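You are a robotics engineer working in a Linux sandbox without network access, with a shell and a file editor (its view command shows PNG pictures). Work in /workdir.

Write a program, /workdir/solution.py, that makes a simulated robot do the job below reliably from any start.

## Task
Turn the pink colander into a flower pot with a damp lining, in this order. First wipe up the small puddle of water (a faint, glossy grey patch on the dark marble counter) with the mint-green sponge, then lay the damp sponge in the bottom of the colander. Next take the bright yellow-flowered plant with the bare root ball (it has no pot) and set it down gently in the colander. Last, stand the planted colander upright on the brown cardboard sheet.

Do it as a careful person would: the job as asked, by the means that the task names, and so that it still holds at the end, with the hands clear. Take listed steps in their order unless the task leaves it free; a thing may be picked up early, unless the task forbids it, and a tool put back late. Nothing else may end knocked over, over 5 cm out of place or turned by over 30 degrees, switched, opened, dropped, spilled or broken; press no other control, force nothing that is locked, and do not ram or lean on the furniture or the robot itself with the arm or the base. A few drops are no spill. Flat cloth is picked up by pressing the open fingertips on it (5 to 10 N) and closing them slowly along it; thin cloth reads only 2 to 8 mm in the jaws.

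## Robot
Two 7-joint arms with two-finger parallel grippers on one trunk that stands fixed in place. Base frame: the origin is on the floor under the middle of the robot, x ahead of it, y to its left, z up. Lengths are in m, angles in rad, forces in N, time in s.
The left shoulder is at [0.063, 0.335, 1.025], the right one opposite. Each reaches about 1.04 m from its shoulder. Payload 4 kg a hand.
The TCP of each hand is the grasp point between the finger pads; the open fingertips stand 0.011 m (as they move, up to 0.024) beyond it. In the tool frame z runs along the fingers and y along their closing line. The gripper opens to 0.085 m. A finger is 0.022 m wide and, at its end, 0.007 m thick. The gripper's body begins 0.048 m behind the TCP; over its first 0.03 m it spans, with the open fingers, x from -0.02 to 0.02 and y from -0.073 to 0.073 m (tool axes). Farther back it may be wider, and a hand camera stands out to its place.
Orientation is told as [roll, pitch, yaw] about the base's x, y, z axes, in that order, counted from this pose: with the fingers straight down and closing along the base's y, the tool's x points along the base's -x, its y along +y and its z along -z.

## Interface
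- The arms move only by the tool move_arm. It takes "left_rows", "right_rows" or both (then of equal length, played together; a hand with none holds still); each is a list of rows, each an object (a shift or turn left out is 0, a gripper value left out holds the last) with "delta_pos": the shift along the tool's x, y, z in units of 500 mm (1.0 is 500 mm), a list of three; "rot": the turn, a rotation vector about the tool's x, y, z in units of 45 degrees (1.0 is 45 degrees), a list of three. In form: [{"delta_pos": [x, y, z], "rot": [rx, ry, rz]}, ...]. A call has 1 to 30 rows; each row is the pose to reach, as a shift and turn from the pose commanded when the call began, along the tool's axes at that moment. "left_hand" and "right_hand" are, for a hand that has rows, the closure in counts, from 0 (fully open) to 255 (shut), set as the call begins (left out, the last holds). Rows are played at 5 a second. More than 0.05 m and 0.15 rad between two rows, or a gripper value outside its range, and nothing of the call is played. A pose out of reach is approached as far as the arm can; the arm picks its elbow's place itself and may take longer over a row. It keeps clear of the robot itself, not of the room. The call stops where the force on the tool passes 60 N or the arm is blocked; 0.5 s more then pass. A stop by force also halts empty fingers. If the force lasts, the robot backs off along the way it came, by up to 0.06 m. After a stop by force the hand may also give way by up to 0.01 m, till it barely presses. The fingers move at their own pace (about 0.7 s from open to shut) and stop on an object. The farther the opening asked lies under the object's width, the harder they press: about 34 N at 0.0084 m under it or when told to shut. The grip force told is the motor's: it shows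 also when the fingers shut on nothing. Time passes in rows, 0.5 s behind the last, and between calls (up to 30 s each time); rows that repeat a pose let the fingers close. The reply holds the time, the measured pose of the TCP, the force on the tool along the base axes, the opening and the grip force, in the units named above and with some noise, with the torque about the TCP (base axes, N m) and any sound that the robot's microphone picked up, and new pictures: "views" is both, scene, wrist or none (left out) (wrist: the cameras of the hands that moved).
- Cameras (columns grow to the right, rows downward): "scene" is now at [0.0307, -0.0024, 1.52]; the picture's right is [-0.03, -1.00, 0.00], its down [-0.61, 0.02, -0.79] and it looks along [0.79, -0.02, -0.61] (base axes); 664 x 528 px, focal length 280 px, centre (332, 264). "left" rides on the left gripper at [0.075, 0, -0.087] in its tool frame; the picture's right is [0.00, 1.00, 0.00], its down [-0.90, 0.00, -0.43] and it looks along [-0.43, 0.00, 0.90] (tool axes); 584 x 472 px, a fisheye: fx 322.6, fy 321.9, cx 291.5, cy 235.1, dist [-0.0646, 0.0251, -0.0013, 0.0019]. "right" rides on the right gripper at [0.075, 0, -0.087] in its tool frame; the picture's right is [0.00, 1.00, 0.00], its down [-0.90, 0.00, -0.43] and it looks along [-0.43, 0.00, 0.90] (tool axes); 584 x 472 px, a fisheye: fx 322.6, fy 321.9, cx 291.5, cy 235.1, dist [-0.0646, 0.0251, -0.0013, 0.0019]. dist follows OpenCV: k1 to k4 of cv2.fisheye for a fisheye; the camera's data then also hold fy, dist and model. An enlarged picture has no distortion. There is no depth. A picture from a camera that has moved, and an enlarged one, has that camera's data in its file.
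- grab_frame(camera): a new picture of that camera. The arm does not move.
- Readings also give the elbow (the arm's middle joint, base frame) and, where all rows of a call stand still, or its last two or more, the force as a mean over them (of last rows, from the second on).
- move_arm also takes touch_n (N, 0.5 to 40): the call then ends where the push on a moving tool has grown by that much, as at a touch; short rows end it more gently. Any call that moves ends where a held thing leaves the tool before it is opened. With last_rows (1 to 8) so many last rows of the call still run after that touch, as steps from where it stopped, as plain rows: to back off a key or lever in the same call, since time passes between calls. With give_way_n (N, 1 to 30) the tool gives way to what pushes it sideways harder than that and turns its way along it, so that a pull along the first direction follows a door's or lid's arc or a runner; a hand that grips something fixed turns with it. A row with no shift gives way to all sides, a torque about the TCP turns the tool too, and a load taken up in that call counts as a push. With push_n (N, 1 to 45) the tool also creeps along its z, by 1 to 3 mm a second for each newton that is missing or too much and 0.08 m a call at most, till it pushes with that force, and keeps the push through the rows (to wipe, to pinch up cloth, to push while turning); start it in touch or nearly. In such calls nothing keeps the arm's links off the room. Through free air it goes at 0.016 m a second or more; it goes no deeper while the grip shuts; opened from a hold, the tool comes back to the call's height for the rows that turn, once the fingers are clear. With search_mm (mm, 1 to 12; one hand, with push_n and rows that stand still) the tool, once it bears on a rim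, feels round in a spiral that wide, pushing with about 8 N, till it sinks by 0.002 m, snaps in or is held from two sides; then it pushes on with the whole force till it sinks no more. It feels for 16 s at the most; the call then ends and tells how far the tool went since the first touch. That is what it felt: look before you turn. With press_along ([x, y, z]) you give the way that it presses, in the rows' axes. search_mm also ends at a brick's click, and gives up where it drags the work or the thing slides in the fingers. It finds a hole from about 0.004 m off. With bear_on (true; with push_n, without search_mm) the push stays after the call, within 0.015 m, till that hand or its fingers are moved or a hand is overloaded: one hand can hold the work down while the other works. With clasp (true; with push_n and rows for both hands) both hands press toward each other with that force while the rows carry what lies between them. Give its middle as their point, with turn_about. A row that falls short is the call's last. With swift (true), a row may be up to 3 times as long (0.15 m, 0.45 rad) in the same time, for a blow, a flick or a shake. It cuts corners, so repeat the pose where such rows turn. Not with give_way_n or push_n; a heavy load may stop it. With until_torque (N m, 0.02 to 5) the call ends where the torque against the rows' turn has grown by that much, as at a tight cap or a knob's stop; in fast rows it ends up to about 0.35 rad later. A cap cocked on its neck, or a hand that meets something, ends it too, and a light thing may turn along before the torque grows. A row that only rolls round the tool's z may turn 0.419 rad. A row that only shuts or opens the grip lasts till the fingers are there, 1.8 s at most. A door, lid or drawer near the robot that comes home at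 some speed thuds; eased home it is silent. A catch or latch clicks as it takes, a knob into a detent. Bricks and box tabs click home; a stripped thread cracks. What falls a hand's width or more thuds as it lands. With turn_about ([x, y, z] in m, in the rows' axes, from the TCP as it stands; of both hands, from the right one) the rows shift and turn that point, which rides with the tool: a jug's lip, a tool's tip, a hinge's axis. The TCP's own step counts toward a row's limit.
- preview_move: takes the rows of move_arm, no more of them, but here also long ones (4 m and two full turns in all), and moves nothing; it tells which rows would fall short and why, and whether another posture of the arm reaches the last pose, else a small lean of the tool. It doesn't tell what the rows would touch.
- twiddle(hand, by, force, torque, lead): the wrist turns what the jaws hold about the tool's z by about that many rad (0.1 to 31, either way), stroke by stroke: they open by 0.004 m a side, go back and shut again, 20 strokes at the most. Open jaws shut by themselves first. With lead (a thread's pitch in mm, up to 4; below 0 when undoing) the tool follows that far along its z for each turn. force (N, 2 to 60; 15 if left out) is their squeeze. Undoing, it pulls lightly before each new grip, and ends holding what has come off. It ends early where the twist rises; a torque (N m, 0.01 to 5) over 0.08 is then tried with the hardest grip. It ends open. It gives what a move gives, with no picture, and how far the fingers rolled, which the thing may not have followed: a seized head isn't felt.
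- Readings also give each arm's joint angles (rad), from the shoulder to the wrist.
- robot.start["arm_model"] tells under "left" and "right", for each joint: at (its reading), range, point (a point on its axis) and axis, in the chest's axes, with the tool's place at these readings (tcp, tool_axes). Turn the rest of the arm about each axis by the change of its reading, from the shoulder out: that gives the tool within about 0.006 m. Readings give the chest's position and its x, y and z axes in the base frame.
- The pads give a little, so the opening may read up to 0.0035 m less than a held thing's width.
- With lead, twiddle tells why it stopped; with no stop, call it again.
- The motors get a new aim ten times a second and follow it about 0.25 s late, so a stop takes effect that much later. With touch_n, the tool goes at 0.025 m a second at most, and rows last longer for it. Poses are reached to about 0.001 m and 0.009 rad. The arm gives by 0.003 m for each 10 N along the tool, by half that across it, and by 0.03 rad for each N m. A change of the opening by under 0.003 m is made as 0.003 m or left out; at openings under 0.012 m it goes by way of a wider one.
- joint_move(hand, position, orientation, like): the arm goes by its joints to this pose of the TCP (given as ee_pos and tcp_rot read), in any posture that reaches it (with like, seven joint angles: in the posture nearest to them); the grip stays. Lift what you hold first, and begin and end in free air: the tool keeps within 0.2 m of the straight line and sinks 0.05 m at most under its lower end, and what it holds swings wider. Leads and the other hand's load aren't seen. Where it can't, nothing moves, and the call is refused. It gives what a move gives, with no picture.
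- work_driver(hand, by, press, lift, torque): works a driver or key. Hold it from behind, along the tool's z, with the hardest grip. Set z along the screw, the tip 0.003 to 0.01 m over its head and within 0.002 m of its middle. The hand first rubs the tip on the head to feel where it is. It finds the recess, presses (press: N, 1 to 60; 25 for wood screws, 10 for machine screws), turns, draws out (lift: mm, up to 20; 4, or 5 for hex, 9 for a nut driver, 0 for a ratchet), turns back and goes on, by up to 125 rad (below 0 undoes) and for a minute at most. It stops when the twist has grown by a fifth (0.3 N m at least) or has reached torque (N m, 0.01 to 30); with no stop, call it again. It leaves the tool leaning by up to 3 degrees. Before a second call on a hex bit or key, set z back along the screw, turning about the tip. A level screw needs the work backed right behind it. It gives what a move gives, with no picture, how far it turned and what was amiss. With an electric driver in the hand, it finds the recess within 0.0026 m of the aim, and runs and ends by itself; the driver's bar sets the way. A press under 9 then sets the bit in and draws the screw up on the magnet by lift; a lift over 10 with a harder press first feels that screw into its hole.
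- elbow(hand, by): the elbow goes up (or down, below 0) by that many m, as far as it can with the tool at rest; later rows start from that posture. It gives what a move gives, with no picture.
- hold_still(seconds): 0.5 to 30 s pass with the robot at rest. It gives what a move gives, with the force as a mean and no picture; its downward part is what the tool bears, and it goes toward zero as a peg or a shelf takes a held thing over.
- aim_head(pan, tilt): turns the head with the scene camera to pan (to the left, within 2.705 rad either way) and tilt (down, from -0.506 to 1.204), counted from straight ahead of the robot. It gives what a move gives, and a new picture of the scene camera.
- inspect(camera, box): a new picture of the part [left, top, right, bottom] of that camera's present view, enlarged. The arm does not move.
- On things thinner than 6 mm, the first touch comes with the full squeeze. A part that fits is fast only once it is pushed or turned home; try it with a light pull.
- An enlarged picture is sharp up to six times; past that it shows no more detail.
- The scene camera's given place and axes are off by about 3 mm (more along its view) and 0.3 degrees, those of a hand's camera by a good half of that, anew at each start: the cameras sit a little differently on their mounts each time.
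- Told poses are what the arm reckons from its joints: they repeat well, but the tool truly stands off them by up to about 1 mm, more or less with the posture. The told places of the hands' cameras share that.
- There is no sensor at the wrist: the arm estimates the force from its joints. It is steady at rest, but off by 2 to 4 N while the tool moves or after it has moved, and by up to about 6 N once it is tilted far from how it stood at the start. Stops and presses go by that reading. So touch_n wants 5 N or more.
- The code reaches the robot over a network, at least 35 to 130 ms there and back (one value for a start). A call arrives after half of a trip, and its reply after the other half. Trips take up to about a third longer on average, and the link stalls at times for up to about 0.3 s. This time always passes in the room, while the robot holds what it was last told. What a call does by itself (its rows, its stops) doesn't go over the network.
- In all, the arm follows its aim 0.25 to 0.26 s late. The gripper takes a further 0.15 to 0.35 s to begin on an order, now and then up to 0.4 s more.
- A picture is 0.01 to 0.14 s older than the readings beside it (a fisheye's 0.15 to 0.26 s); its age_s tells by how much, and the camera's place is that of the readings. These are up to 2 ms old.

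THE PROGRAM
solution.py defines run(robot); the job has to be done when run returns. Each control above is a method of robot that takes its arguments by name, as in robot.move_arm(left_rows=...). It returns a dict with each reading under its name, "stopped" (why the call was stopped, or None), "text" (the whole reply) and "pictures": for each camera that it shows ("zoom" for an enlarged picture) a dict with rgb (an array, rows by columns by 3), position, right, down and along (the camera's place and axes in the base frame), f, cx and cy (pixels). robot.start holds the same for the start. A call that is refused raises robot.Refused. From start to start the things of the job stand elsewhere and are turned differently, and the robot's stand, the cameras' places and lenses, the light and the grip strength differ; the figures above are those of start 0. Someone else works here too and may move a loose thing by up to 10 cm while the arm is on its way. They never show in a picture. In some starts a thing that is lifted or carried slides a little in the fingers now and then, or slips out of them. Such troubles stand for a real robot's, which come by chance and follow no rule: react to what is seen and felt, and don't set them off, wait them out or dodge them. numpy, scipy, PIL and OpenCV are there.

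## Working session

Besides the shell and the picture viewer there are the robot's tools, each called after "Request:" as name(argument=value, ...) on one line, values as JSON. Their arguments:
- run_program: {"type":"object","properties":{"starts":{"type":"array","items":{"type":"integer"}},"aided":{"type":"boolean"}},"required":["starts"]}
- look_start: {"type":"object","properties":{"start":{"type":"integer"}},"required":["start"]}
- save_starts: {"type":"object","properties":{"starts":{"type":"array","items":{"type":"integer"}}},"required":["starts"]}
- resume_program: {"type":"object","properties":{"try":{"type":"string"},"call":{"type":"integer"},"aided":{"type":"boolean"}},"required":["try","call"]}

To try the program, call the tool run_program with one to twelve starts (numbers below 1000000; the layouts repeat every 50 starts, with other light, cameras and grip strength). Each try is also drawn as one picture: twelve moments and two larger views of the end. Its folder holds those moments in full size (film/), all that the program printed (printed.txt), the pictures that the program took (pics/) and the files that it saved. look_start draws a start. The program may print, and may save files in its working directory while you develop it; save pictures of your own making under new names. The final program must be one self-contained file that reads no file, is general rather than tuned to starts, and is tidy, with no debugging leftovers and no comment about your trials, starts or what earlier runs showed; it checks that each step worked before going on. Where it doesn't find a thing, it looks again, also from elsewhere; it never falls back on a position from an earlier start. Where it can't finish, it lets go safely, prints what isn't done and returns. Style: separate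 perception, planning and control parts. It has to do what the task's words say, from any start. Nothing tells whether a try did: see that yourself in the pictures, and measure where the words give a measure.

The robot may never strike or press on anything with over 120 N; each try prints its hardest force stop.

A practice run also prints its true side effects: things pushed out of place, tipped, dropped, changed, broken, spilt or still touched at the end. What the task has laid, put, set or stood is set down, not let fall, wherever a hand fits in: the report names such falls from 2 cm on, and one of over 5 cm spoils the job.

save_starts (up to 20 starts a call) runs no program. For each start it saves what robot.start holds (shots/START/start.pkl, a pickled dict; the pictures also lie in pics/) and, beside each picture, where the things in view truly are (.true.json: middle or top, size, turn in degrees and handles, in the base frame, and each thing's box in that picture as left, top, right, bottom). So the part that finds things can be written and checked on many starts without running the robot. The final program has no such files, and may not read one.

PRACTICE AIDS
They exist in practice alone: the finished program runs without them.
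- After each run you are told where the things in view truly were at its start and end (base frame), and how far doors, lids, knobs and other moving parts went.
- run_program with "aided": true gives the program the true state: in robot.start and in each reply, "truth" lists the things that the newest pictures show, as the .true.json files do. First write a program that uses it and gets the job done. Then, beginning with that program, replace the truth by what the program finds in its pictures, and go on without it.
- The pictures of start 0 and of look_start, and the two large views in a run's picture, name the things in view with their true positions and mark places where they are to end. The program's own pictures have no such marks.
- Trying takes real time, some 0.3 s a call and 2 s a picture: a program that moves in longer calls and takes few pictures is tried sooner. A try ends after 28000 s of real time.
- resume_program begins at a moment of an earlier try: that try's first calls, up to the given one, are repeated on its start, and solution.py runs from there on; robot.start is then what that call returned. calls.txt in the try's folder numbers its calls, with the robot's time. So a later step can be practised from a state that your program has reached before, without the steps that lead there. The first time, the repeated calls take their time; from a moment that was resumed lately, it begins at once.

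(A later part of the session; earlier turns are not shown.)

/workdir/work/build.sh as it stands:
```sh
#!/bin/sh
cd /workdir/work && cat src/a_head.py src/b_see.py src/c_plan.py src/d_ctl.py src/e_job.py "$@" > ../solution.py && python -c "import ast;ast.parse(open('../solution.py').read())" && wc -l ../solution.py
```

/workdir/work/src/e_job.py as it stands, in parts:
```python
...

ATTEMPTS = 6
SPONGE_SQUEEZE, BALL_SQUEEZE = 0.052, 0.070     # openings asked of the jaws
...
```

```bash
cd /workdir/work; cat src/b_see.py
```

```text
# ------------------------------------------------------------------ perception: pictures

class View:
    """One picture: its camera's geometry and its colours as logarithmic ratios."""

    def __init__(self, picture):
        self.origin = np.array(picture['position'], float)
        self.axes = np.array([picture['right'], picture['down'], picture['along']], float)
        self.focal = np.array([picture['f'], picture.get('fy', picture['f'])], float)
        self.centre = np.array([picture['cx'], picture['cy']], float)
        self.lens = picture['dist'] if picture.get('model') == 'fisheye' else None
        logs = np.log(cv2.GaussianBlur(np.asarray(picture['rgb'], np.float32), (0, 0), 0.8) + 3)
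        self.light = logs.mean(2)
        self.red = logs[..., 0] - logs[..., 1]
        self.yellow = logs[..., 1] - logs[..., 2]
        self.shade = cv2.morphologyEx(self.light, cv2.MORPH_OPEN, np.ones((5, 5)))      # without roots and veins
        self.size = np.array(self.light.shape[::-1])

    def project(self, points):
        """Pixels of points in the base frame."""
        local = (np.asarray(points, float) - self.origin) @ self.axes.T
        across, depth = local[..., :2], local[..., 2:]
        if self.lens is None:
            return self.centre + self.focal * across / np.maximum(depth, 1e-4)
        radius = np.linalg.norm(across, axis=-1, keepdims=True) + 1e-9
        off = np.arctan2(radius, depth)
        bent = off * (1 + sum(k * off ** (2 * i + 2) for i, k in enumerate(self.lens)))
        return self.centre + self.focal * bent * across / radius

    def sample(self, image, points, outside=np.nan):
        """Values of an image of this view at a two-dimensional array of points."""
        pixels = np.clip(self.project(points), -9, 9999).astype(np.float32)
        values = cv2.remap(image.astype(np.float32), pixels[..., 0], pixels[..., 1], cv2.INTER_LINEAR,
                           borderMode=cv2.BORDER_REPLICATE)
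        return np.where(((pixels >= 0) & (pixels <= self.size - 1)).all(-1), values, outside).astype(np.float32)

    def box(self, centre, half):
        """The part of the picture that holds a ball of that radius, for enlarging."""
        corners = self.project(centre + half * np.array([[1, 1], [-1, -1]]) @ self.axes[:2])
        low, high = corners.min(0), corners.max(0)
        span = np.minimum((high - low).max() * self.size / self.size.min(), self.size)
        low = np.clip((low + high - span) / 2, 0, self.size - span)
        return [int(v) for v in (*low, *(low + span))]

    def above_fingers(self):
        """The part of a hand's picture that its own fingers never cover."""
        rows = np.indices(self.light.shape)[0]
        return (rows < self.centre[1] + 0.07 * self.focal[1]) | (self.lens is None)

    def mint(self):
        return (self.red < -0.2) & (self.yellow > -0.04) & (self.yellow < 0.33) & (self.light > 3.4)

    def pink(self):
        return (self.red - self.yellow > 0.14) & (self.yellow < 0.05) & (self.red < 0.42) & (self.light > 3.8)

    def leaf(self):
        return (self.red < -0.15) & (self.yellow > 0.3)

    def bloom(self):
        return (self.yellow > 0.8) & (self.red > 0.04) & (self.red < 0.42) & (self.light > 3.6)


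class Grid:
    """A level raster over the counter: rows run along x, columns along y."""

    def __init__(self, bounds, cell):
        self.cell = cell
        self.corner = np.array([bounds[0], bounds[2]])
        self.xy = np.stack(np.meshgrid(np.arange(*bounds[:2], cell), np.arange(*bounds[2:], cell), indexing='ij'), -1)

    @classmethod
    def around(cls, centre, half, cell):
        return cls((centre[0] - half, centre[0] + half, centre[1] - half, centre[1] + half), cell)

    @classmethod
    def search(cls, near, half, cell):
        """The neighbourhood of a point, or the whole work area without one."""
        return cls(WORK_AREA, cell) if near is None else cls.around(near, half, cell)

    def points(self, z):
        return np.dstack([self.xy, np.full(self.xy.shape[:2], z)])

    def offsets(self, half):
        """x and y of the cells of a square kernel."""
        steps = np.arange(-int(half / self.cell), int(half / self.cell) + 1) * self.cell
        return np.meshgrid(steps, steps, indexing='ij')

    def peak(self, score):
        index = np.unravel_index(np.argmax(score), score.shape)
        return self.xy[index], float(score[index])


def mean_under(image, kernel):
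    """The image's mean under a kernel's mask, at every cell."""
    kernel = kernel.astype(np.float32)
    return cv2.filter2D(image.astype(np.float32), -1, kernel / kernel.sum(), borderType=cv2.BORDER_CONSTANT)


def climb(score, guess, steps):
    """Parameters near the guess that maximise a score, and that score."""
    steps = np.asarray(steps, float)
    simplex = np.vstack([np.zeros(len(steps)), np.eye(len(steps))])
    best = minimize(lambda v: -score(guess + v * steps), simplex[0], method='Nelder-Mead',
                    options=dict(initial_simplex=simplex, xatol=0.03, fatol=1e-4, maxfev=80 * len(steps)))
    return guess + best.x * steps, -float(best.fun)


def marble_colour(view):
    """Median lightness, redness and yellowness of the bare counter in a view."""
    points = Grid(WORK_AREA, 0.01).points(COUNTER)
    light, red, yellow = (view.sample(image, points) for image in (view.light, view.red, view.yellow))
    grey = (abs(red - 0.1) < 0.15) & (abs(yellow - 0.07) < 0.12)
    if grey.sum() < 10:
        return float(np.median(view.light)), 0.1, 0.07
    dark = grey & (light < np.percentile(light[grey], 30) + 0.35)
    return tuple(float(np.median(values[dark])) for values in (light, red, yellow))


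# ------------------------------------------------------------------ perception: things

def find_sponge(view, near=None, floor=COUNTER):
    """The sponge's footprint is what its outline covers on both its upper and its lower plane."""
    grid = Grid.search(near, 0.2, 0.002 if near is None else 0.001)
    mint = view.mint()
    footprint = np.minimum(*(view.sample(mint, grid.points(z), 0)
                             for z in (floor + 0.003, floor + SPONGE_HEIGHT - 0.002))) > 0.5
    outlines, _ = cv2.findContours(footprint.astype(np.uint8), cv2.RETR_EXTERNAL, cv2.CHAIN_APPROX_NONE)
    if not outlines:
        return None
    outline = max(outlines, key=cv2.contourArea)
    corners = cv2.boxPoints(cv2.minAreaRect(outline))[:, ::-1] * grid.cell + grid.corner
    short, long = sorted([corners[1] - corners[0], corners[2] - corners[1]], key=np.linalg.norm)
    if abs(np.linalg.norm(long) - SPONGE_LENGTH) > 0.022 or abs(np.linalg.norm(short) - SPONGE_WIDTH) > 0.018:
        return None
    return Spot(at_height(corners.mean(0), floor), bearing(long))


def find_rim(view, near=None, floor=COUNTER):
    """The middle of the colander's foot, from the circle that is pink inside and not outside."""
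    pink = view.pink()
    z = floor + RIM_HEIGHT
    grid = Grid.search(near, 0.3, 0.004)
    radius = np.hypot(*grid.offsets(0.14))
    seen = view.sample(pink, grid.points(z), 0)
    guess, score = grid.peak(mean_under(seen, (radius > 0.098) & (radius < 0.116))
                             - mean_under(seen, (radius > 0.122) & (radius < 0.136)))
    if score < 0.25:
        return None
    soft = cv2.GaussianBlur(pink.astype(np.float32), (0, 0), 1.0)
    radii = RIM_RADIUS - 0.003 + np.array([-0.007, -0.005, -0.003, -0.001, 0.001, 0.002, 0.003, 0.005])
    rings = (radii[:, None, None] * level(np.linspace(0, 2 * np.pi, 120, endpoint=False))).reshape(-1, 3)

    def fit(centres):
        values = view.sample(soft, np.reshape(centres, (-1, 1, 3)) + rings, 0).reshape(-1, 2, 4, 120).mean(2)
        return np.mean(np.maximum(values[:, 0] - values[:, 1], 0) ** 2, 1)

    nearby = Grid.around(guess, 0.07, 0.004)
    guess, _ = nearby.peak(fit(nearby.points(z)).reshape(nearby.xy.shape[:2]))
    return at_height(climb(lambda centre: fit(at_height(centre, z))[0], guess, [0.003, 0.003])[0], floor)


def colander_strays(view, place):
    """Whether much of the pink in a view lies outside the outline of a colander at that place."""
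    circle = level(np.linspace(0, 2 * np.pi, 48, endpoint=False))
    profile = ((FOOT_RADIUS + 0.01, 0.0), (0.11, 0.07), (RIM_RADIUS + 0.006, RIM_HEIGHT))
    outline = cv2.convexHull(view.project(np.vstack([place + r * circle + z * UP for r, z in profile])).astype(np.int32))
    inside = cv2.fillConvexPoly(np.zeros(view.light.shape, np.uint8), outline, 1) > 0
    pink = cv2.morphologyEx(view.pink().astype(np.uint8), cv2.MORPH_OPEN, np.ones((3, 3))) > 0
    if not pink.any():
        return True
    pink &= view.light > np.percentile(view.light[pink], 75) - 0.55         # not its dim mirror image
    return (pink & ~inside).sum() > 0.03 * pink.sum()


def find_handles(view, place):
    """Bearing of the line through the colander's two handles: bright steel bars beside the rim."""
    light, red, yellow = marble_colour(view)
    steel = (view.light > light + 0.2) & (abs(view.red - red + 0.06) < 0.09) & (view.yellow < yellow + 0.03)
    yaws = np.radians(np.arange(0, 360, 2.0))
    bars = np.linspace(-HANDLE_HALF, HANDLE_HALF, 21)[:, None] * level(yaws + np.pi / 2)[:, None]

    def share(reach):
        return view.sample(steel, place + RIM_HEIGHT * UP + reach * level(yaws)[:, None] + bars, 0).mean(1)

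    score = np.mean([share(HANDLE_REACH + d) for d in (-0.002, 0, 0.002)], 0) - share(HANDLE_REACH + 0.012)
    both = np.maximum(score, 0).reshape(2, -1).sum(0)
    if both.max() < 0.55:
        return None
    return bearing(np.maximum(both - 0.7 * both.max(), 0) @ level(2 * yaws[:90])) / 2


def find_sheet(view, near=None):
    """The cardboard: a rectangle of its size that is brown inside, with marble round it."""
    light, red, yellow = marble_colour(view)
    brown = (view.light > light + 0.3) & (abs(view.red - red - 0.07) < 0.08) & (abs(view.yellow - yellow - 0.17) < 0.09)
    marble = (view.light < light + 0.35) & (abs(view.red - red) < 0.12) & (abs(view.yellow - yellow) < 0.1)
    z = COUNTER + SHEET_HEIGHT
    grid = Grid(np.add(WORK_AREA, [0, 0.25, 0, 0]), 0.008) if near is None else Grid.around(near, 0.42, 0.008)
    is_brown, is_marble = (view.sample(mask, grid.points(z), 0) for mask in (brown, marble))
    x, y = grid.offsets(0.27)
    guesses = []
    for yaw in np.radians(np.arange(0, 180, 6.0)):
        beyond = np.maximum(abs(x * np.cos(yaw) + y * np.sin(yaw)) - SHEET_LENGTH / 2,
                            abs(y * np.cos(yaw) - x * np.sin(yaw)) - SHEET_WIDTH / 2)
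        centre, score = grid.peak(mean_under(is_brown - 2 * is_marble, beyond < 0)
                                  + mean_under(0.5 * is_marble - 1.5 * is_brown, (beyond > 0) & (beyond < 0.03)))
        guesses.append((score, np.append(centre, yaw)))
    score, guess = max(guesses, key=lambda entry: entry[0])
    if score < 0.45:
        return None
    contrast = cv2.GaussianBlur(brown.astype(np.float32) - marble, (0, 0), 1.0)
    run = np.linspace(-1, 1, 30)
    edge = np.concatenate([np.stack(pair, -1) for s in (-np.ones(30), np.ones(30)) for pair in ((run, s), (s, run))])
    margins = np.array([-0.007, -0.004, -0.0015, 0.0015, 0.004, 0.007])[:, None, None]
    frames = edge * (np.array([SHEET_LENGTH, SHEET_WIDTH]) / 2 + margins)

    def fit(pose):
        values = view.sample(contrast, at_height(pose, z) + frames @ turn('z', pose[2]).T[:2], 0)
        return values[:3].mean() - values[3:].mean()

    pose, _ = climb(fit, guess, [0.004, 0.004, 0.04])
    return Spot(at_height(pose, z), float(pose[2]))


def find_patch(view, mask, grid, z, least):
    """The middle of the largest crown-sized patch of a mask, taken to be at height z."""
    seen = view.sample(mask, grid.points(z), 0)
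    centre, share = grid.peak(mean_under(seen, np.hypot(*grid.offsets(0.08)) < 0.07))
    if share < least:
        return None
    weight = seen * (np.linalg.norm(grid.xy - centre, axis=-1) < 0.1)
    return at_height((grid.xy * weight[..., None]).sum((0, 1)) / weight.sum(), z)


def find_bloom(view, near=None, z=COUNTER + BALL_HEIGHT / 2 + BLOOM_REACH):
    """The middle of the largest bunch of bright yellow flowers, taken to be at height z."""
    return find_patch(view, view.bloom(), Grid.search(near, 0.3, 0.004), z, 0.08)


def find_lying_crown(view):
    """The middle of the leaves of a plant that lies between the things at either side of the work."""
    return find_patch(view, view.leaf() | view.bloom(), Grid((0.30, 1.06, -0.48, 0.62), 0.004), COUNTER + 0.06, 0.3)


def find_crown(view):
    """Roughly where the plant's crown is: low over the counter, high over the colander, or lying."""
    for z in (COUNTER + 0.15, COUNTER + BED_HEIGHT + BALL_HEIGHT / 2 + BLOOM_REACH):
        bloom = find_bloom(view, z=z)
        if bloom is not None:
            return bloom
    return find_lying_crown(view)


def ball_contrast(view, plant, shifts):
    """For each shift of the plant: how well its ball's outline parts dark soil from something lighter."""
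    circle = level(np.linspace(0, 2 * np.pi, 32, endpoint=False)) @ tilt_to(plant.axis).T
    half = BALL_HEIGHT / 2 * plant.axis
    corners = plant.ball + np.vstack([BALL_FOOT * circle - half, BALL_TOP * circle + half])
    order = cv2.convexHull(view.project(corners).astype(np.float32), returnPoints=False)[:, 0]
    hull = corners[np.append(order, order[0])]
    run = np.append(0, np.cumsum(np.linalg.norm(np.diff(hull, axis=0), axis=1)))
    edge = np.column_stack([np.interp(np.linspace(0, run[-1], 72, endpoint=False), run, c) for c in hull.T])
    outward = np.cross(np.roll(edge, -1, 0) - np.roll(edge, 1, 0), edge - view.origin)
    outward *= np.sign((outward * (edge - plant.ball)).sum()) / np.linalg.norm(outward, axis=1, keepdims=True)
    points = edge + np.reshape(shifts, (-1, 1, 3))
    bare = ~view.leaf()
    steps = [np.nan_to_num(view.sample(view.shade, points + width * outward) - view.sample(view.shade, points - width * outward))
             * view.sample(bare, points - width * outward, 0) for width in (0.0012, 0.0025, 0.005)]
    return np.clip(np.array(steps) / 0.35, -0.5, 1).mean((0, 2))


def fit_ball(view, guess):
    """The plant moved so that its ball fits a near view best, and how well. A standing one keeps its height."""
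    fallen = guess.tilt > UPRIGHT
    grid = Grid.around((0, 0), 0.028, 0.004)
    shifts = np.reshape([grid.points(z) for z in (np.arange(-0.03, 0.021, 0.01) if fallen else [0.0])], (-1, 3))
    rough = shifts[np.argmax(ball_contrast(view, guess, shifts) - 60 * shifts[:, 2] ** 2)]

    def moved(change):
        return Plant(guess.ball + change[:3], turn('z', change[3]) @ guess.axis)

    change, score = climb(lambda v: ball_contrast(view, moved(v), np.zeros(3))[0] - 60 * v[2] ** 2 - 0.3 * v[3] ** 2,
                          np.append(rough, 0.0), [0.003, 0.003, 0.005 * fallen, 0.1 * fallen])
    print('slide ball', round(score, 2), change.round(3), file=SPY.trace) #DEV
    return moved(change), score


def crossing(origins, points):
    """The point nearest to the rays from these origins through these points."""
    across = [np.eye(3) - np.outer(ray, ray) for ray in map(unit, np.subtract(points, origins))]
    return np.linalg.solve(sum(across), sum(plane @ origin for plane, origin in zip(across, origins)))


def resting_plant(xy, lean, colander):
    """The plant whose ball rests at xy, on the counter or the lining; lean is its tilt as a level vector."""
    tilt = np.linalg.norm(lean)
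    rise = BALL_HEIGHT / 2 * np.cos(tilt)
    floor = colander[2] + BED_HEIGHT if gap(xy, colander) < 0.1 else COUNTER
    z = floor + max(BALL_FOOT * np.sin(tilt) + rise, BALL_TOP * np.sin(tilt) - rise)
    return Plant(at_height(xy, z), at_height(np.sin(tilt) * unit(lean), np.cos(tilt)))


def plant_under(views, mark, reach, slack, tilts, colander):
    """The resting plant whose ball fits the views best and whose axis meets the mark at that reach, or None."""
    def fit(plant, shifts):
        apart = np.linalg.norm(plant.ball + reach * plant.axis + shifts - mark, axis=-1)
        return np.mean([ball_contrast(view, plant, shifts) for view in views], 0) - 0.1 * (apart / slack) ** 2

    shifts = Grid.around((0, 0), 0.025, 0.005).points(0.0).reshape(-1, 3)
    guesses = []
    for tilt in tilts:
        for lean in tilt * level(np.linspace(0, 2 * np.pi, 1 + int(23 * np.sin(tilt)), endpoint=False))[:, :2]:
            plant = resting_plant(mark[:2] - reach * np.sin(tilt) * unit(lean), lean, colander)
            if abs(plant.ball[2] + reach * np.cos(tilt) - mark[2]) < 0.04:
                scores = fit(plant, shifts)
                guesses.append((-scores.max(), np.append((plant.ball + shifts[scores.argmax()])[:2], lean)))
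    if not guesses:
        return None
    pose, score = climb(lambda v: fit(resting_plant(v[:2], v[2:], colander), np.zeros((1, 3)))[0],
                        best_of(guesses), [0.004, 0.004, 0.1, 0.1])
    print('slide plant', reach, round(score, 2), pose.round(3), file=SPY.trace) #DEV
    return resting_plant(pose[:2], pose[2:], colander) if score > 0.2 else None


def find_plant(views, near, colander):
    """The plant in any pose, or None: from its flowers where all views show them, else from its leaves."""
    sightings = [find_bloom(view, near, near[2]) for view in views]
    plant = None
    if all(point is not None for point in sightings):
        bloom = crossing([view.origin for view in views], sightings)
        plant = plant_under(views, bloom, BLOOM_REACH, 0.04, np.linspace(0, LYING, 5), colander)
    crown = find_lying_crown(views[0])
    if plant is None and crown is not None and any(point is not None for point in sightings):
        plant = plant_under(views, crown, LEAF_REACH, 0.04, [LYING], colander)
    return plant


def ball_slid(before, after, plant, grasp):
    """Whether the held plant has moved in the jaws between two pictures of that hand's camera.

    Plant and grasp are as they were in the first picture. The pale specks on the soil are matched.
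    """
    grid = Grid.around((0, 0), BALL_TOP, 0.0015)
    face = plant.ball + grid.points(BALL_HEIGHT / 2) @ tilt_to(plant.axis).T
    soil = cv2.erode((cv2.GaussianBlur(before.red, (0, 0), 3) > 0).astype(np.uint8), np.ones((11, 11)))
    face = face[(np.linalg.norm(grid.xy, axis=-1) < BALL_TOP - 0.005) & (before.sample(soil, face, 0) > 0.5)]
    if len(face) < 50:
        return False
    old, new = (cv2.GaussianBlur(np.minimum(cv2.morphologyEx(view.light, cv2.MORPH_TOPHAT, np.ones((15, 15))), 1), (0, 0), 2.5)
                for view in (before, after))
    pattern = before.sample(old, face[None], 0)[0]

    def match(slide):
        turned = grasp.point + Rotation.from_rotvec(slide[2] * grasp.axes[:, 1]).apply(face - grasp.point)
        seen = before.sample(new, turned[None] + grasp.axes[:, ::2] @ slide[:2], 0)[0]
        return unit(seen - seen.mean()) @ unit(pattern - pattern.mean())

    slide, score = climb(match, np.zeros(3), [0.001, 0.001, 0.02])
    print('slide', (slide * [1e3, 1e3, 57.3]).round(1), round(score, 2), len(face), file=SPY.trace) #DEV
    return score < 0.6 or np.hypot(*slide[:2]) > 0.0025 or abs(slide[2]) > np.radians(2.5)


def bare_places(view):
    """Places on the counter or the cardboard where nothing stands or lies."""
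    light, red, yellow = marble_colour(view)
    plain = (abs(view.red - red) < 0.14) & (abs(view.yellow - yellow - 0.08) < 0.18) & (view.light > light - 0.6)
    grid = Grid((0.38, 0.88, -0.5, 0.52), 0.01)
    share = mean_under(view.sample(plain & ~view.pink(), grid.points(COUNTER), 0), np.hypot(*grid.offsets(0.07)) < 0.07)
    return grid.points(COUNTER)[::4, ::4][share[::4, ::4] > 0.92]


def puddle_map(view, grid, size=0.026):
    """How much each cell looks like the middle of a wet patch of that radius; NaN where it is hidden.

    Water is smooth, a little lighter than the marble and greyer than the marble on every side.
    """
    points = grid.points(COUNTER)
    light, red, yellow = (view.sample(image, points) - usual for image, usual
                          in zip((view.light, view.red, view.yellow), marble_colour(view)))
    marble = (abs(light) < 0.45) & (abs(red + yellow) < 0.22) & (abs(red - yellow) < 0.09)
    marble &= view.sample(view.above_fingers(), points, 0) > 0.5
    marble = cv2.erode(marble.astype(np.uint8), np.ones((3, 3))) > 0
    warmth, light = np.where(marble, red + yellow, 0), np.where(marble, light, 0)
    x, y = grid.offsets(size + 0.04)
    radius, sector = np.hypot(x, y), np.floor(np.arctan2(y, x) / (np.pi / 3)) % 6
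    core, ring = radius < size, (radius > size + 0.016) & (radius < size + 0.036)

    def mean(image, kernel, least=0.4):
        share = mean_under(marble, kernel)
        return np.where(share > least, mean_under(image, kernel) / np.maximum(share, least), np.nan)

    def spread(image):
        return np.sqrt(np.maximum(mean(image ** 2, core) - mean(image, core) ** 2, 0))

    inside = mean(warmth, core, 0.8)
    drops = np.sort([mean(warmth, ring & (sector == k)) - inside for k in range(6)], 0)
    greyer = np.minimum((drops[0] + drops[2]) / 2, -inside)
    lighter = mean(light, core)
    misfit = np.maximum(abs(lighter - mean(light, ring) - 0.09) - 0.1, 0) + np.maximum(0.05 - lighter, 0)
    cramped = np.maximum(0.75 - mean_under(marble | (view.sample(view.pink(), points, 0) > 0.5), ring), 0)
    return greyer - 0.6 * spread(warmth) - 0.3 * spread(light) - 0.4 * misfit - 0.15 * cramped


def find_puddle(views, near=None, size=0.026):
    """The patch that looks wet in every view that shows it (glare moves with the camera), or None."""
    grid = Grid.search(near, 0.13, 0.004)
    score = np.fmin.reduce([puddle_map(view, grid, size) for view in views])
    centre, clarity = grid.peak(np.nan_to_num(score, nan=-1.0))
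    return at_height(centre, COUNTER) if clarity > 0.028 else None


def sponge_in_jaws(view, pose):
    """Whether a hand's own camera shows mint green just ahead of its jaws."""
    spots = np.stack(np.meshgrid(np.linspace(0.012, 0.03, 5), np.linspace(-0.015, 0.015, 5), [0.004]), -1)[:, :, 0]
    return view.sample(view.mint(), pose.point + spots @ pose.axes.T, 0).mean() > 0.5
```

```bash
cd /workdir/work; cat src/c_plan.py src/d_ctl.py dev.py x7.py
```

```text
# ------------------------------------------------------------------ planning: the arms

SHOULDER = {'left': np.array([0.06, 0.33, 1.025]), 'right': np.array([0.06, -0.33, 1.025])}
JOINT_SIGNS = {'left': np.array([-1, 1, 1, 1, 1, 1, 1]), 'right': np.array([1, 1, -1, 1, -1, 1, -1])}
OUTWARD = {'left': 1, 'right': -1}
UPPER_ARM, FOREARM, HAND = 0.421, 0.314, 0.31
HALF_TURN = np.diag([-1.0, -1.0, 1.0])
JAW_SPAN = 0.085

# Balls that fill the gripper, its camera and the wrist: x, y, z in the tool frame, and radius.
HAND_SHAPE = np.array([
    [0, 0.048, 0.0, 0.013], [0, -0.048, 0.0, 0.013], [0, 0.054, -0.055, 0.022], [0, -0.054, -0.055, 0.022],
    [0, 0, -0.085, 0.042], [0, 0, -0.135, 0.048], [0, 0, -0.19, 0.047], [0, 0, -0.25, 0.05], [0, 0, -HAND, 0.056],
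    [0.079, 0, -0.095, 0.02], [0.055, 0.03, -0.147, 0.02], [0.055, -0.03, -0.147, 0.02], [-0.04, 0, -0.098, 0.014]])
HAND_WITH_PLANT = np.vstack([HAND_SHAPE, [-0.007, 0, 0.005, 0.055], [0.117, 0, -0.04, 0.09]])

# Obstacles are upright posts: x, y, radius and top. These are the robot's trunk, the counter, and
# the room that is left to whatever stands on it to either side of the work.
SURROUNDINGS = [(-0.02, 0.0, 0.13, 1.62), (0.6, 0.0, 9.0, COUNTER),
                (0.6, 9.52, 9.0, COUNTER + 0.27), (0.6, -9.64, 9.0, COUNTER + 0.27),
                (0.6, 9.82, 9.0, COUNTER + 0.45), (0.6, -9.82, 9.0, COUNTER + 0.45)]


def limbs(side, angles):
    """Elbow, wrist and tool pose of a posture: seven joint angles, all counted the same way round."""
    upper = turn('ZYZ', angles[:3])
    fore = upper @ turn('y', angles[3])
    axes = fore @ turn('ZYZ', angles[4:]) @ HALF_TURN
    elbow = SHOULDER[side] + UPPER_ARM * upper[:, 2]
    wrist = elbow + FOREARM * fore[:, 2]
    return elbow, wrist, Pose(wrist + HAND * axes[:, 2], axes)


def ball_joint(axes, near):
    """The three angles of the shoulder or the wrist, with the first within a quarter turn of near."""
    first = near + wrap(bearing(axes[:, 2]) - near, np.pi)
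    rest = turn('z', -first) @ axes
    return [first, np.arctan2(rest[0, 2], rest[2, 2]), np.arctan2(rest[1, 0], rest[1, 1])]


def posture(side, pose):
    """The posture for a pose that keeps the elbow high and the wrist least wound up."""
    reach = pose.backed(HAND).point - SHOULDER[side]
    span, along = np.clip(np.linalg.norm(reach), 0.15, UPPER_ARM + FOREARM - 1e-4), unit(reach)
    ahead = (span ** 2 + UPPER_ARM ** 2 - FOREARM ** 2) / (2 * span)
    above = unit(UP - along[2] * along)
    options = []
    for swivel in (0.0, 0.35, -0.35):
        aside = np.cos(swivel) * above + np.sin(swivel) * np.cross(along, above)
        upper = unit(ahead * along + np.sqrt(UPPER_ARM ** 2 - ahead ** 2) * aside)
        fore = unit(span * along - UPPER_ARM * upper)
        hinge = unit(np.cross(upper, fore))
        frame, bend = np.column_stack([np.cross(hinge, upper), hinge, upper]), np.arccos(upper @ fore)
        wrist = ball_joint((frame @ turn('y', bend)).T @ pose.axes @ HALF_TURN, 0.0)
        options.append((abs(swivel) + abs(wrist[0]), np.array([*ball_joint(frame, bearing(along)), bend, *wrist])))
    return best_of(options)


def twist(side, pose):
    """How far the wrist is wound from its middle in that pose."""
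    return abs(posture(side, pose)[[4, 6]].sum())


def reach_margin(side, *poses):
    """How far the worst of these poses is from the ends of the arm's joints, roughly in metres."""
    margins = []
    for pose in poses:
        span = np.linalg.norm(pose.backed(HAND).point - SHOULDER[side])
        angles = posture(side, pose)
        margins += [0.725 - span, span - 0.275, 0.15 * (1.98 - abs(angles[5])), 0.1 * (2.6 - abs(angles[6]))]
    return min(margins)


def distances(side, postures, posts, shape=HAND_SHAPE):
    """For each post, the least distance of the hand and the forearm from it in these postures."""
    balls = []
    for angles in postures:
        elbow, wrist, tool = limbs(side, angles)
        balls.append(np.column_stack([tool.point + shape[:, :3] @ tool.axes.T, shape[:, 3]]))
        balls.append([[*(wrist + share * (elbow - wrist)), 0.06] for share in (0.3, 0.65, 1.0)])
    balls, posts = np.vstack(balls)[:, None], np.reshape(posts, (-1, 4))
    beside = np.linalg.norm(balls[..., :2] - posts[:, :2], axis=-1) - posts[:, 2]
    over = balls[..., 2] - posts[:, 3]
    outside = np.hypot(np.maximum(beside, 0), np.maximum(over, 0)) + np.minimum(np.maximum(beside, over), 0)
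    return (outside - balls[..., 3]).min(0)


def clearance(side, posts, *poses):
    return float(distances(side, [posture(side, pose) for pose in poses], posts).min(initial=1.0))


def colander_posts(colander):
    x, y, floor = colander.place
    top = floor + RIM_HEIGHT + 0.002
    if colander.yaw is None:
        return [(x, y, HANDLE_REACH + 0.008, top)]
    grips = [colander.place + (HANDLE_REACH - 0.014) * level(colander.yaw + half + off)
             for half in (0, np.pi) for off in (-0.2, 0, 0.2)]
    return [(x, y, RIM_RADIUS, top)] + [(grip[0], grip[1], 0.022, top) for grip in grips]


def wall_posts(colander):
    """The colander as a hollow thing, for a hand that reaches into it."""
    ring = colander.place + (RIM_RADIUS - 0.004) * level(np.linspace(0, 2 * np.pi, 36, endpoint=False))
    return [(x, y, 0.005, floor + RIM_HEIGHT) for x, y, floor in ring]


def plant_posts(plant):
    crown = plant.ball + 0.13 * plant.axis
    return [(*plant.ball[:2], BALL_TOP, plant.ball[2] + BALL_TOP), (*crown[:2], CROWN_RADIUS, crown[2] + 0.07)]


def outstretched(side, direction, radius, z, lean):
    """The hand in front of its shoulder in that direction, leaning the same way."""
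    return Pose(at_height(SHOULDER[side] + radius * level(direction), z), hand_axes(direction, lean))


def parked(side):
    return outstretched(side, OUTWARD[side] * np.radians(66), 0.39, 1.28, 0.4)


def plan_route(side, start, goal, posts, shape):
    """Postures that lead from the start posture to the goal's, rising where the direct way is too tight."""
    end = posture(side, goal)
    posts = SURROUNDINGS + posts
    wanted = np.minimum(0.05, distances(side, [start, end], posts, shape) - 0.004)
    shoulder, tuck = np.array([0, -1.0, 0, 0, 0, 0, 0]), np.array([0, -1.0, 0, 0.6, 0, 0, 0])
    detours = [[]] + [[(share, size * way) for share in shares] for size in (0.15, 0.3, 0.5, 0.75)
                      for way in (shoulder, tuck) for shares in ([0.5], [0.1], [0.9], [0.1, 0.9], [0.0, 1.0])]
    routes = []
    for detour in detours:
        stops = [start] + [start + share * (end - start) + lift for share, lift in detour] + [end]
        legs = list(zip(stops, stops[1:]))
        passed = [angles for a, b in legs for angles in np.linspace(a, b, 2 + int(abs(b - a).max() / 0.1))]
        lack = np.maximum(wanted - distances(side, passed, posts, shape), 0).sum()
        lack += max(max(stop[3] for stop in stops) - 2.45, 0)
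        routes.append((lack + 0.001 * sum(abs(b - a).max() + 1 for a, b in legs), legs))
        if not detour and lack == 0:
            break
    return [stop for a, b in best_of(routes) for stop in straight_legs(side, a, b)]


def straight_legs(side, start, end):
    """Halve a turn of the joints until the tool hardly strays from the straight line on any leg."""
    first, middle, last = (limbs(side, angles)[2].point for angles in (start, (start + end) / 2, end))
    if np.linalg.norm(middle - (first + last) / 2) < 0.12 and middle[2] > min(first[2], last[2]) - 0.03:
        return [end]
    return straight_legs(side, start, (start + end) / 2) + straight_legs(side, (start + end) / 2, end)


# ------------------------------------------------------------------ planning: the steps

SPONGE_GRIP = 0.024             # height of the TCP over the underside of the held sponge
STROKE = 0.055                  # half the length of a wiping stroke

BALL_GRIP = 0.008               # of the TCP over the middle of the held root ball
BALL_SHORT = 0.003              # and short of its axis
PICK_LEAN = np.radians(70)      # any steeper, and the hand camera meets the crown
RELEASE_LEAN = np.radians(58)   # any flatter, and the gripper meets the rim
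RELEASE_AHEAD = 0.014           # the plant rights itself toward the hand as the hand leaves
RELEASE_HEIGHT = 0.1095         # any higher, and the wide top of the ball sticks in the open jaws
CARRY_HEIGHT = COUNTER + 0.205

WALL_GRIP, WALL_RADIUS, WALL_LEAN = 0.098, 0.103, np.radians(23)


def plan_lookout(target, eye):
    """Arm and pose, high over the counter, that see the target from another side than that eye does."""
    options = []
    for side in SHOULDER:
        for heading in np.radians(np.arange(-90, 91, 10)):
            pose = Pose(at_height(target - 0.3 * level(heading), 1.28), hand_axes(heading, np.radians(55)))
            if reach_margin(side, pose) > 0.02 and clearance(side, SURROUNDINGS, pose) > 0.05:
                apart = abs(wrap(heading - bearing(target - eye)))
                options.append((gap(pose.point, parked(side).point) - min(apart, 1.1), (side, pose)))
    return best_of(options)


def plan_sponge_grasp(sponge, posts):
    """Arm and pose that take the sponge across its width from above."""
    options = []
    for side in SHOULDER:
        for heading in (sponge.yaw, sponge.yaw + np.pi):
            for lean in (0.0, 0.3, -0.3):
                pose = Pose(sponge.place + SPONGE_GRIP * UP, hand_axes(heading, lean))
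                room = clearance(side, posts, pose, pose.backed(0.05), pose.backed(0.1))
                if reach_margin(side, pose, pose.backed(0.15)) > 0 and room > -0.01:
                    cost = 0.02 * twist(side, pose) + 0.1 * gap(pose.point, SHOULDER[side]) + 0.2 * abs(lean)
                    options.append((cost - 5 * min(room, 0.02), (side, pose)))
    return best_of(options)


def plan_stroke(side, puddle, posts):
    """The two ends of a stroke of the sponge's long side across the puddle, at the counter's height."""
    options = []
    for heading in np.radians(np.arange(-180, 180, 15)):
        middle = Pose(puddle + SPONGE_GRIP * UP, hand_axes(heading))
        for half in (STROKE, 0.6 * STROKE):
            ends = [middle.shifted(sign * half * middle.axes[:, 1]) for sign in (-1, 1)]
            room = clearance(side, posts, *ends, middle, *(end.backed(0.06) for end in ends))
            if reach_margin(side, *ends, *(end.backed(0.06) for end in ends)) > 0 and room > 0:
                options.append((0.01 * twist(side, middle) - min(room, 0.05) - half, ends))
    return best_of(options)


def release_pose(colander, heading):
    """Where the hand lets the plant go: its ball on the lining, the gripper just clear of the rim."""
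    return Pose(colander.place + RELEASE_AHEAD * level(heading) + RELEASE_HEIGHT * UP, hand_axes(heading, RELEASE_LEAN))


def drawn_out(release):
    """Where the open jaws are clear of the ball: drawn back on the level, and steeper for the rim's sake."""
    heading = bearing(release.axes[:, 2])
    return Pose(release.point - 0.022 * level(heading) + 0.002 * UP, hand_axes(heading, RELEASE_LEAN - np.radians(6)))


def plan_release_heading(side, colander, lining_yaw=None):
    """The heading for setting the plant in: along the sponge, so that the ball's edge lands on it."""
    options = []
    for heading in np.radians(np.arange(-110, 111, 3)):
        pose = release_pose(colander, heading)
        margin = reach_margin(side, pose, pose.raised_to(CARRY_HEIGHT), drawn_out(pose).backed(0.13))
        if margin > 0:
            cost = -min(margin, 0.05) + 0.02 * abs(heading + OUTWARD[side] * np.radians(55))
            if colander.yaw is not None:
                cost += 0.03 * max(0.5 - abs(wrap(heading - colander.yaw, np.pi)), 0)
            if lining_yaw is not None:
                cost += 0.3 * abs(wrap(heading - lining_yaw, np.pi))
            options.append((cost, heading))
    return best_of(options)


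def ball_pose(plant, heading):
    """The jaws round the root ball, from the side that would have that heading were the plant upright."""
    tilt = tilt_to(plant.axis)
    return Pose(plant.ball + tilt @ (BALL_GRIP * UP - BALL_SHORT * level(heading)), tilt @ hand_axes(heading, PICK_LEAN))


def ball_way(plant, heading):
    """The hand's way to the root ball. It comes in low, where the ball is narrow, and then rises."""
    grasp = ball_pose(plant, heading)
    low = grasp.shifted(-0.012 * plant.axis)
    return [grasp.backed(0.12).shifted(0.03 * UP), low.backed(0.065),
            low.shifted(-0.04 * tilt_to(plant.axis) @ level(heading)), low, grasp]


def ball_options(side, plant, posts, headings, leeway=-0.04):
    """Cost and heading of each way in which that arm can get its jaws round the root ball."""
    for heading in np.radians(headings):
        way = ball_way(plant, heading)
        margin = reach_margin(side, way[0], way[3], way[4].raised_to(CARRY_HEIGHT))
        if margin > 0:
            room, outer = (clearance(side, near, way[0], way[1], way[3]) for near in (posts, SURROUNDINGS))
            if room > 0.002 and outer > leeway:
                yield -min(margin, 0.04) - 2 * min(room, 0.06) - 2 * min(outer, 0.01), heading


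def plan_standing_grasp(plant, posts):
    """The heading for the right hand, which does the planting, to take a standing plant from the side."""
    return best_of([(cost + 0.03 * abs(heading - np.radians(45)), heading)
                    for cost, heading in ball_options('right', plant, posts, np.arange(-20, 101, 3))])


def plan_fallen_grasps(plant, posts):
    """Arm and heading for taking a fallen plant from above, the best for each arm that can."""
    fallen = np.degrees(bearing(plant.axis))
    plans = []
    for side in SHOULDER:
        plans.append(best_of([(cost + 0.2 * abs(wrap(heading - bearing(plant.axis))), (side, heading))
                              for cost, heading in ball_options(side, plant, posts, fallen + np.arange(-30, 31, 5))]))
    return [plan for plan in plans[::-1] if plan]


def plan_standing_place(side, places, colander):
    """The plant as that arm can stand it on a bare place, for the right hand to take it; and the heading."""
    posts = colander_posts(colander)
    options = []
    for place in places:
        plant = Plant(place + BALL_HEIGHT / 2 * UP, UP)
        if gap(place, colander.place) > 0.25 and place[1] > colander.place[1]:
            takes = [cost for cost, _ in ball_options('right', plant, posts, np.arange(0, 91, 10), leeway=0.008)]
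            for cost, heading in ball_options(side, plant, posts, np.arange(-50, 91, 10), leeway=0.008) if takes else ():
                options.append((cost + min(takes) + 0.01 * abs(heading - np.radians(35)), (plant, heading)))
    return best_of(options)


def wall_pose(place, heading, roll):
    """The jaws astride the colander's wall, the fingers pointing down along it toward the heading."""
    return Pose(place - WALL_RADIUS * level(heading) + WALL_GRIP * UP, hand_axes(heading, WALL_LEAN, roll))


def on_sheet(sheet, point, margin):
    """Whether a point lies over the cardboard, at least that far inside its edges."""
    along, across, _ = abs((point - sheet.place) @ turn('z', sheet.yaw))
    return along < SHEET_LENGTH / 2 - margin and across < SHEET_WIDTH / 2 - margin


def plan_set_down(side, goal, roll):
    """The pose that stands the held colander as near the goal as the arm reaches, and how far short it is."""
    heading = bearing(goal - SHOULDER[side])
    for short in np.arange(0, 0.3, 0.003):
        pose = wall_pose(goal - short * level(heading), heading, roll)
        if reach_margin(side, pose, pose.shifted(0.018 * UP)) > 0:
            break
    return pose, short


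def plan_colander_grasp(colander, goal, posts):
    """Arm, heading and roll for pinching the wall between the handles."""
    options = []
    for side in SHOULDER:
        facing = bearing(colander.place - SHOULDER[side])
        for roll in (np.pi / 2, -np.pi / 2):
            _, short = plan_set_down(side, goal, roll)
            for heading in facing + np.radians(np.arange(-75, 76, 3)):
                pose = wall_pose(colander.place, heading, roll)
                margin = reach_margin(side, pose, pose.backed(0.12))
                free = abs(wrap(heading - colander.yaw, np.pi))
                if margin > 0 and free > np.radians(38):
                    cost = (3 * short - 2 * min(clearance(side, posts, pose, pose.backed(0.06)), 0.0)
                            - min(margin, 0.04) - 0.05 * min(free, np.radians(55))
                            + 0.02 * abs(heading - bearing(goal - SHOULDER[side]))
                            + 0.01 * twist(side, pose) + 0.1 * gap(goal, SHOULDER[side]))
                    options.append((cost, (side, heading, roll)))
    return best_of(options)

# ------------------------------------------------------------------ control

HEAD_TILT = 0.72
TOLD_AXES = np.diag([-1.0, 1.0, -1.0])          # of a tool whose roll, pitch and yaw read zero


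class Setback(Exception):
    """A step did not go as planned; it may be tried again after a new look."""


def in_rows(start, goal, step, spin):
    """The poses along a straight line, easing in and out, no farther apart than step and spin."""
    count = int(max(np.linalg.norm(goal.point - start.point) / step, angle_between(start.axes, goal.axes) / spin)) + 1
    pace = np.ones(count)
    if count > 3:
        pace = np.minimum(np.minimum(np.arange(1, count + 3), np.arange(count + 2, 0, -1)) / 2.5, 1)
    return [start.toward(goal, share) for share in np.cumsum(pace) / pace.sum()]


class Rig:
    """The robot and its latest readings."""

    def __init__(self, robot):
        self.robot = robot
        self.readings = dict(robot.start)
        self.overview = None            # the scene camera's view straight ahead
        self.pan = None

    def call(self, control, **arguments):
        try:
            reply = getattr(self.robot, control)(**arguments)
        except self.robot.Refused as refusal:
            raise Setback(f'{control} was refused: {refusal}')
        self.readings.update(reply)
        return reply

    def pose(self, side):
        return Pose(np.array(self.readings[side + '_ee_pos']), turn('xyz', self.readings[side + '_tcp_rot']) @ TOLD_AXES)

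    def opening(self, side):
        return self.readings[side + '_grip_width']

    def look(self, side):
        return View(self.call('grab_frame', camera=side)['pictures'][side])

    def look_round(self, pan=0.0):
        view = View(self.call('aim_head', pan=pan, tilt=HEAD_TILT)['pictures']['scene'])
        self.pan = pan
        if pan == 0:
            self.overview = view
        return view

    def zoom(self, centre, half):
        if self.pan != 0:
            self.look_round()
        return View(self.call('inspect', camera='scene', box=self.overview.box(centre, half))['pictures']['zoom'])

    def play(self, side, goals, step, spin=0.08, **options):
        """Straight lines through the goals; returns why the robot stopped, or None."""
        poses = [pose for start, goal in zip([self.pose(side), *goals], goals) for pose in in_rows(start, goal, step, spin)]
        for first in range(0, len(poses), 30):
            now = self.pose(side)
            rows = [{'delta_pos': (now.axes.T @ (pose.point - now.point) / 0.5).tolist(),
                     'rot': (Rotation.from_matrix(now.axes.T @ pose.axes).as_rotvec() / (np.pi / 4)).tolist()}
                    for pose in poses[first:first + 30]]
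            stopped = self.call('move_arm', **{side + '_rows': rows}, **options)['stopped']
            if stopped:
                return stopped
        return None

    def expect(self, side, goal, stopped):
        if stopped:
            raise Setback(stopped)
        now = self.pose(side)
        if np.linalg.norm(now.point - goal.point) > 0.012 or angle_between(now.axes, goal.axes) > 0.08:
            raise Setback(f'the {side} hand fell short of {goal.point.round(3)}')

    def move(self, side, *goals, step=0.02, spin=0.08):
        """Straight lines through free air."""
        self.expect(side, goals[-1], self.play(side, goals, step, spin))

    def feel(self, side, *goals, touch=6, step=0.005):
        """Go slowly through the goals until the tool bears on something; tells whether it did."""
        stopped = self.play(side, goals, step, touch_n=touch)
        if stopped and 'as much as was asked' not in stopped:
            raise Setback(stopped)
        return bool(stopped)

    def swing(self, side, pose, angles):
        """One turn of the joints to that pose and posture; tells whether the robot found a way."""
        try:
            reply = self.call('joint_move', hand=side, position=pose.point.tolist(),
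                              orientation=Rotation.from_matrix(pose.axes @ TOLD_AXES).as_euler('xyz').tolist(),
                              like=(angles * JOINT_SIGNS[side]).tolist())
        except Setback:
            return False
        self.expect(side, pose, reply['stopped'])
        return True

    def travel(self, side, goal, posts, shape=HAND_SHAPE):
        """Go by the joints to the goal, clear of the posts; where a leg is refused, go half of it by rows."""
        for _ in range(4):
            last = np.array(self.readings[side + '_joint angles']) * JOINT_SIGNS[side]
            route = plan_route(side, last, goal, posts, shape)
            for angles, pose in zip(route, [limbs(side, angles)[2] for angles in route[:-1]] + [goal]):
                if not self.swing(side, pose, angles):
                    self.move(side, *(limbs(side, last + share * (angles - last))[2] for share in (0.25, 0.5)))
                    break
                last = angles
            else:
                return
        raise Setback(f'the {side} arm found no way to {goal.point.round(3)}')

    def park(self, side, posts):
        if np.linalg.norm(self.pose(side).point - parked(side).point) > 0.02:
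            self.travel(side, parked(side), posts)

    def grip(self, side, opening):
        """Move the jaws and wait for them."""
        closure = int(round(255 * (1 - opening / JAW_SPAN)))
        for _ in range(2):
            if not self.call('move_arm', **{side + '_rows': [{'delta_pos': [0, 0, 0]}] * 4, side + '_hand': closure})['stopped']:
                return

    def open(self, side):
        if self.opening(side) < JAW_SPAN - 0.002:
            self.grip(side, JAW_SPAN)


# dev only
import json as _json, sys as _sys
class _Spy:
    def __init__(s, robot):
        s.__dict__.update(_r=robot, log=[], truth={t['name']: t for t in robot.start.get('truth', [])}, tag='', n=0, steps=[], trace=open('trace.txt', 'w'))
    def __getattr__(s, k):
        f = getattr(s._r, k)
        if not callable(f) or k == 'Refused':
            return f
        def call(**kw):
            fr = _sys._getframe(1); names = []
            while fr:
                if isinstance(fr.f_locals.get('self'), Job): names.append(fr.f_code.co_name)
                fr = fr.f_back
            s.tag = '.'.join(names[::-1]).replace('next_step.', '')
            s.n += 1; s.steps.append(s.tag.split('.')[0])
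            try: r = f(**kw)
            except s._r.Refused as e:
                print(s.n, s.tag, k, 'REFUSED', e, kw, file=s.trace, flush=True); raise
            for t in r.get('truth', []):
                s.truth[t['name']] = t
            o = [s.n, r.get('t'), s.tag, k]
            for h in ('left', 'right'):
                if h + '_rows' in kw or kw.get('hand') == h:
                    o += [h[0], r.get(h + '_ee_pos'), 'F', r.get(h + '_wrist_force'), 'w', r.get(h + '_grip_width'), 'g', r.get(h + '_gripper_force'), 'q', np.round(r.get(h + '_joint angles', 0), 1).tolist()]
            if k in ('move_arm', 'joint_move'):
                o += ['|'] + [f"{n[:2]}{t['centre']} {t.get('yaw', '')} t{t.get('tilt', '')}" for n, t in s.truth.items() if n in {'survey': [], 'wipe': ['mint sponge'], 'line': ['mint sponge', 'colander']}.get(s.tag.split('.')[0], ['colander', 'yellow kalanchoe'])]
            if r.get('stopped'): o += ['STOP', r['stopped'][:90]]
            if 'sound' in str(list(r)): o += [v for kk, v in r.items() if 'sound' in kk]
            print(*o, file=s.trace, flush=True)
            for cam, p in (r.get('pictures') or {}).items():
                s.log.append(dict(cam=cam, of=kw.get('camera', cam), tag=s.tag, n=s.n, t=r.get('t'), pos=[float(x) for x in p['position']], f=float(p['f']), truth=dict(s.truth),
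                                  state={k: v for k, v in r.items() if k.endswith(('ee_pos', 'tcp_rot', 'grip_width'))}))
            if r.get('pictures'):
                _json.dump(s.log, open('piclog.json', 'w'))
            return r
        return call
_run = run
_seen = []
def print(*a, **k):
    import builtins
    if 'file' in k: return builtins.print(*a, **k)
    if str(a[0]).startswith('   at'):
        if _seen.count(_seen[-1]) < 3: builtins.print(_seen[-1][9:].replace('; the commanded pose is now the measured one', ''), a[0].strip())
    elif str(a[0]).startswith('Setback'): _seen.append(a[0])
    else: builtins.print(*a, **k)
def run(robot):
    global SPY
    SPY = _Spy(robot)
    _run(SPY)
    T = SPY.truth
    print('steps', *[k for k, _ in __import__('itertools').groupby(t for t in SPY.steps if t in ('wipe', 'line', 'pot', 'raise_plant', 'stand', 'fetch', 'retreat', 'give_up', 'survey')) if k != 'survey'])
    if T: print('END', *[f"{n[:3]}{T[n]['centre']} t{T[n].get('tilt')}" for n in ('mint sponge', 'colander', 'yellow kalanchoe')])

_init = Job.__init__
def _preset(self, robot):
    _init(self, robot)
    self.dry = self.lined = True
    self.rig.look_round()
    T = SPY.truth
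    self.bench = at_height(T['colander']['centre'], COUNTER)
    C = np.array(T['mint sponge']['corners']) if 'mint sponge' in T else None
    self.lining_yaw = np.radians(55)
    if C is not None:
        self.lining_yaw = bearing(max([C[1] - C[0], C[2] - C[1]], key=np.linalg.norm))
    self.head_error = find_rim(self.rig.zoom(self.bench + 0.1 * UP, 0.18), self.bench) - self.bench
Job.__init__ = _preset
```

```bash
cd /workdir/work; sed -i 's/^ATTEMPTS = 6/ATTEMPTS = 10/' src/e_job.py; ./build.sh dev.py; cat tr.py; cat data.py | head -60
```

```text
1469 ../solution.py
import sys,glob,re
# tr.py run start from to
d=glob.glob(f'/workdir/runs/{sys.argv[1]}_start{sys.argv[2]}')[0]
a=int(sys.argv[3]);b=int(sys.argv[4]) if len(sys.argv)>4 else 999
for l in open(d+'/trace.txt'):
    if l.startswith("slide"): continue
    n=int(l.split()[0])
    if a<=n<=b and ('move_arm' in l or 'joint_move' in l or 'elbow' in l):
        l=l.replace('move_arm ','').replace(', ',' ').replace('0.','.').replace('.0 ',' ')
        l=re.sub(r'stopped in row (\d+) \(\w+ hand\):',r'r\1',l)
        print(l.strip()[:250])
import glob,json,os,sys,numpy as np,cv2
sys.path.insert(0,'/workdir/work')
from geo import load
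def pics(d,tag=None,cam=None):
    f=[x for x in glob.glob(d+'/**/piclog.json',recursive=True)]
    if not f: return []
    L=json.load(open(f[0]));out=[];F=sorted(glob.glob(d+'/pics/*.json'));F=[x for x in F if '.true' not in x]
    J=[json.load(open(x)) for x in F];used=set()
    for e in L[::-1]:
        for i in range(len(F)-1,-1,-1):
            if i not in used and F[i].endswith('_'+e['cam']+'.json') and abs(J[i]['f']-e['f'])<.2 and np.allclose(J[i]['position'],e['pos'],atol=2e-4):
                used.add(i);e['file']=F[i][:-5]+'.png';break
    for e in L:
        if 'file' in e and (tag is None or e['tag']==tag or (tag.endswith('*') and e['tag'].startswith(tag[:-1]))) and (cam is None or e['cam']==cam):
            p=load(e['file']);p.update(truth=e['truth'],tag=e['tag'],state=e['state'],file=e['file'],run=os.path.basename(d),cam=e['cam']);out.append(p)
    return out
def allpics(pat,tag=None,cam=None):
    out=[]
    for q in pat.split(','):
        for d in sorted(glob.glob(f'/workdir/runs/{q}*')): out+=pics(d,tag,cam)
    return out
def sheet(ims,n,w,names=None,path='/workdir/work/a.png'):
    L=[]
    h=int(w*ims[0].shape[0]/ims[0].shape[1])
    for i,im in enumerate(ims):
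        im=np.ascontiguousarray(im)
        if im.ndim==2: im=np.dstack([im]*3)
        im=cv2.resize(im[...,::-1].astype(np.uint8),(w,h),interpolation=cv2.INTER_AREA)
        if names: cv2.putText(im,str(names[i]),(4,14),0,.45,(0,0,255),1)
        L.append(im)
    while len(L)%n:L.append(L[0]*0)
    cv2.imwrite(path,np.vstack([np.hstack(L[i:i+n]) for i in range(0,len(L),n)]))
```

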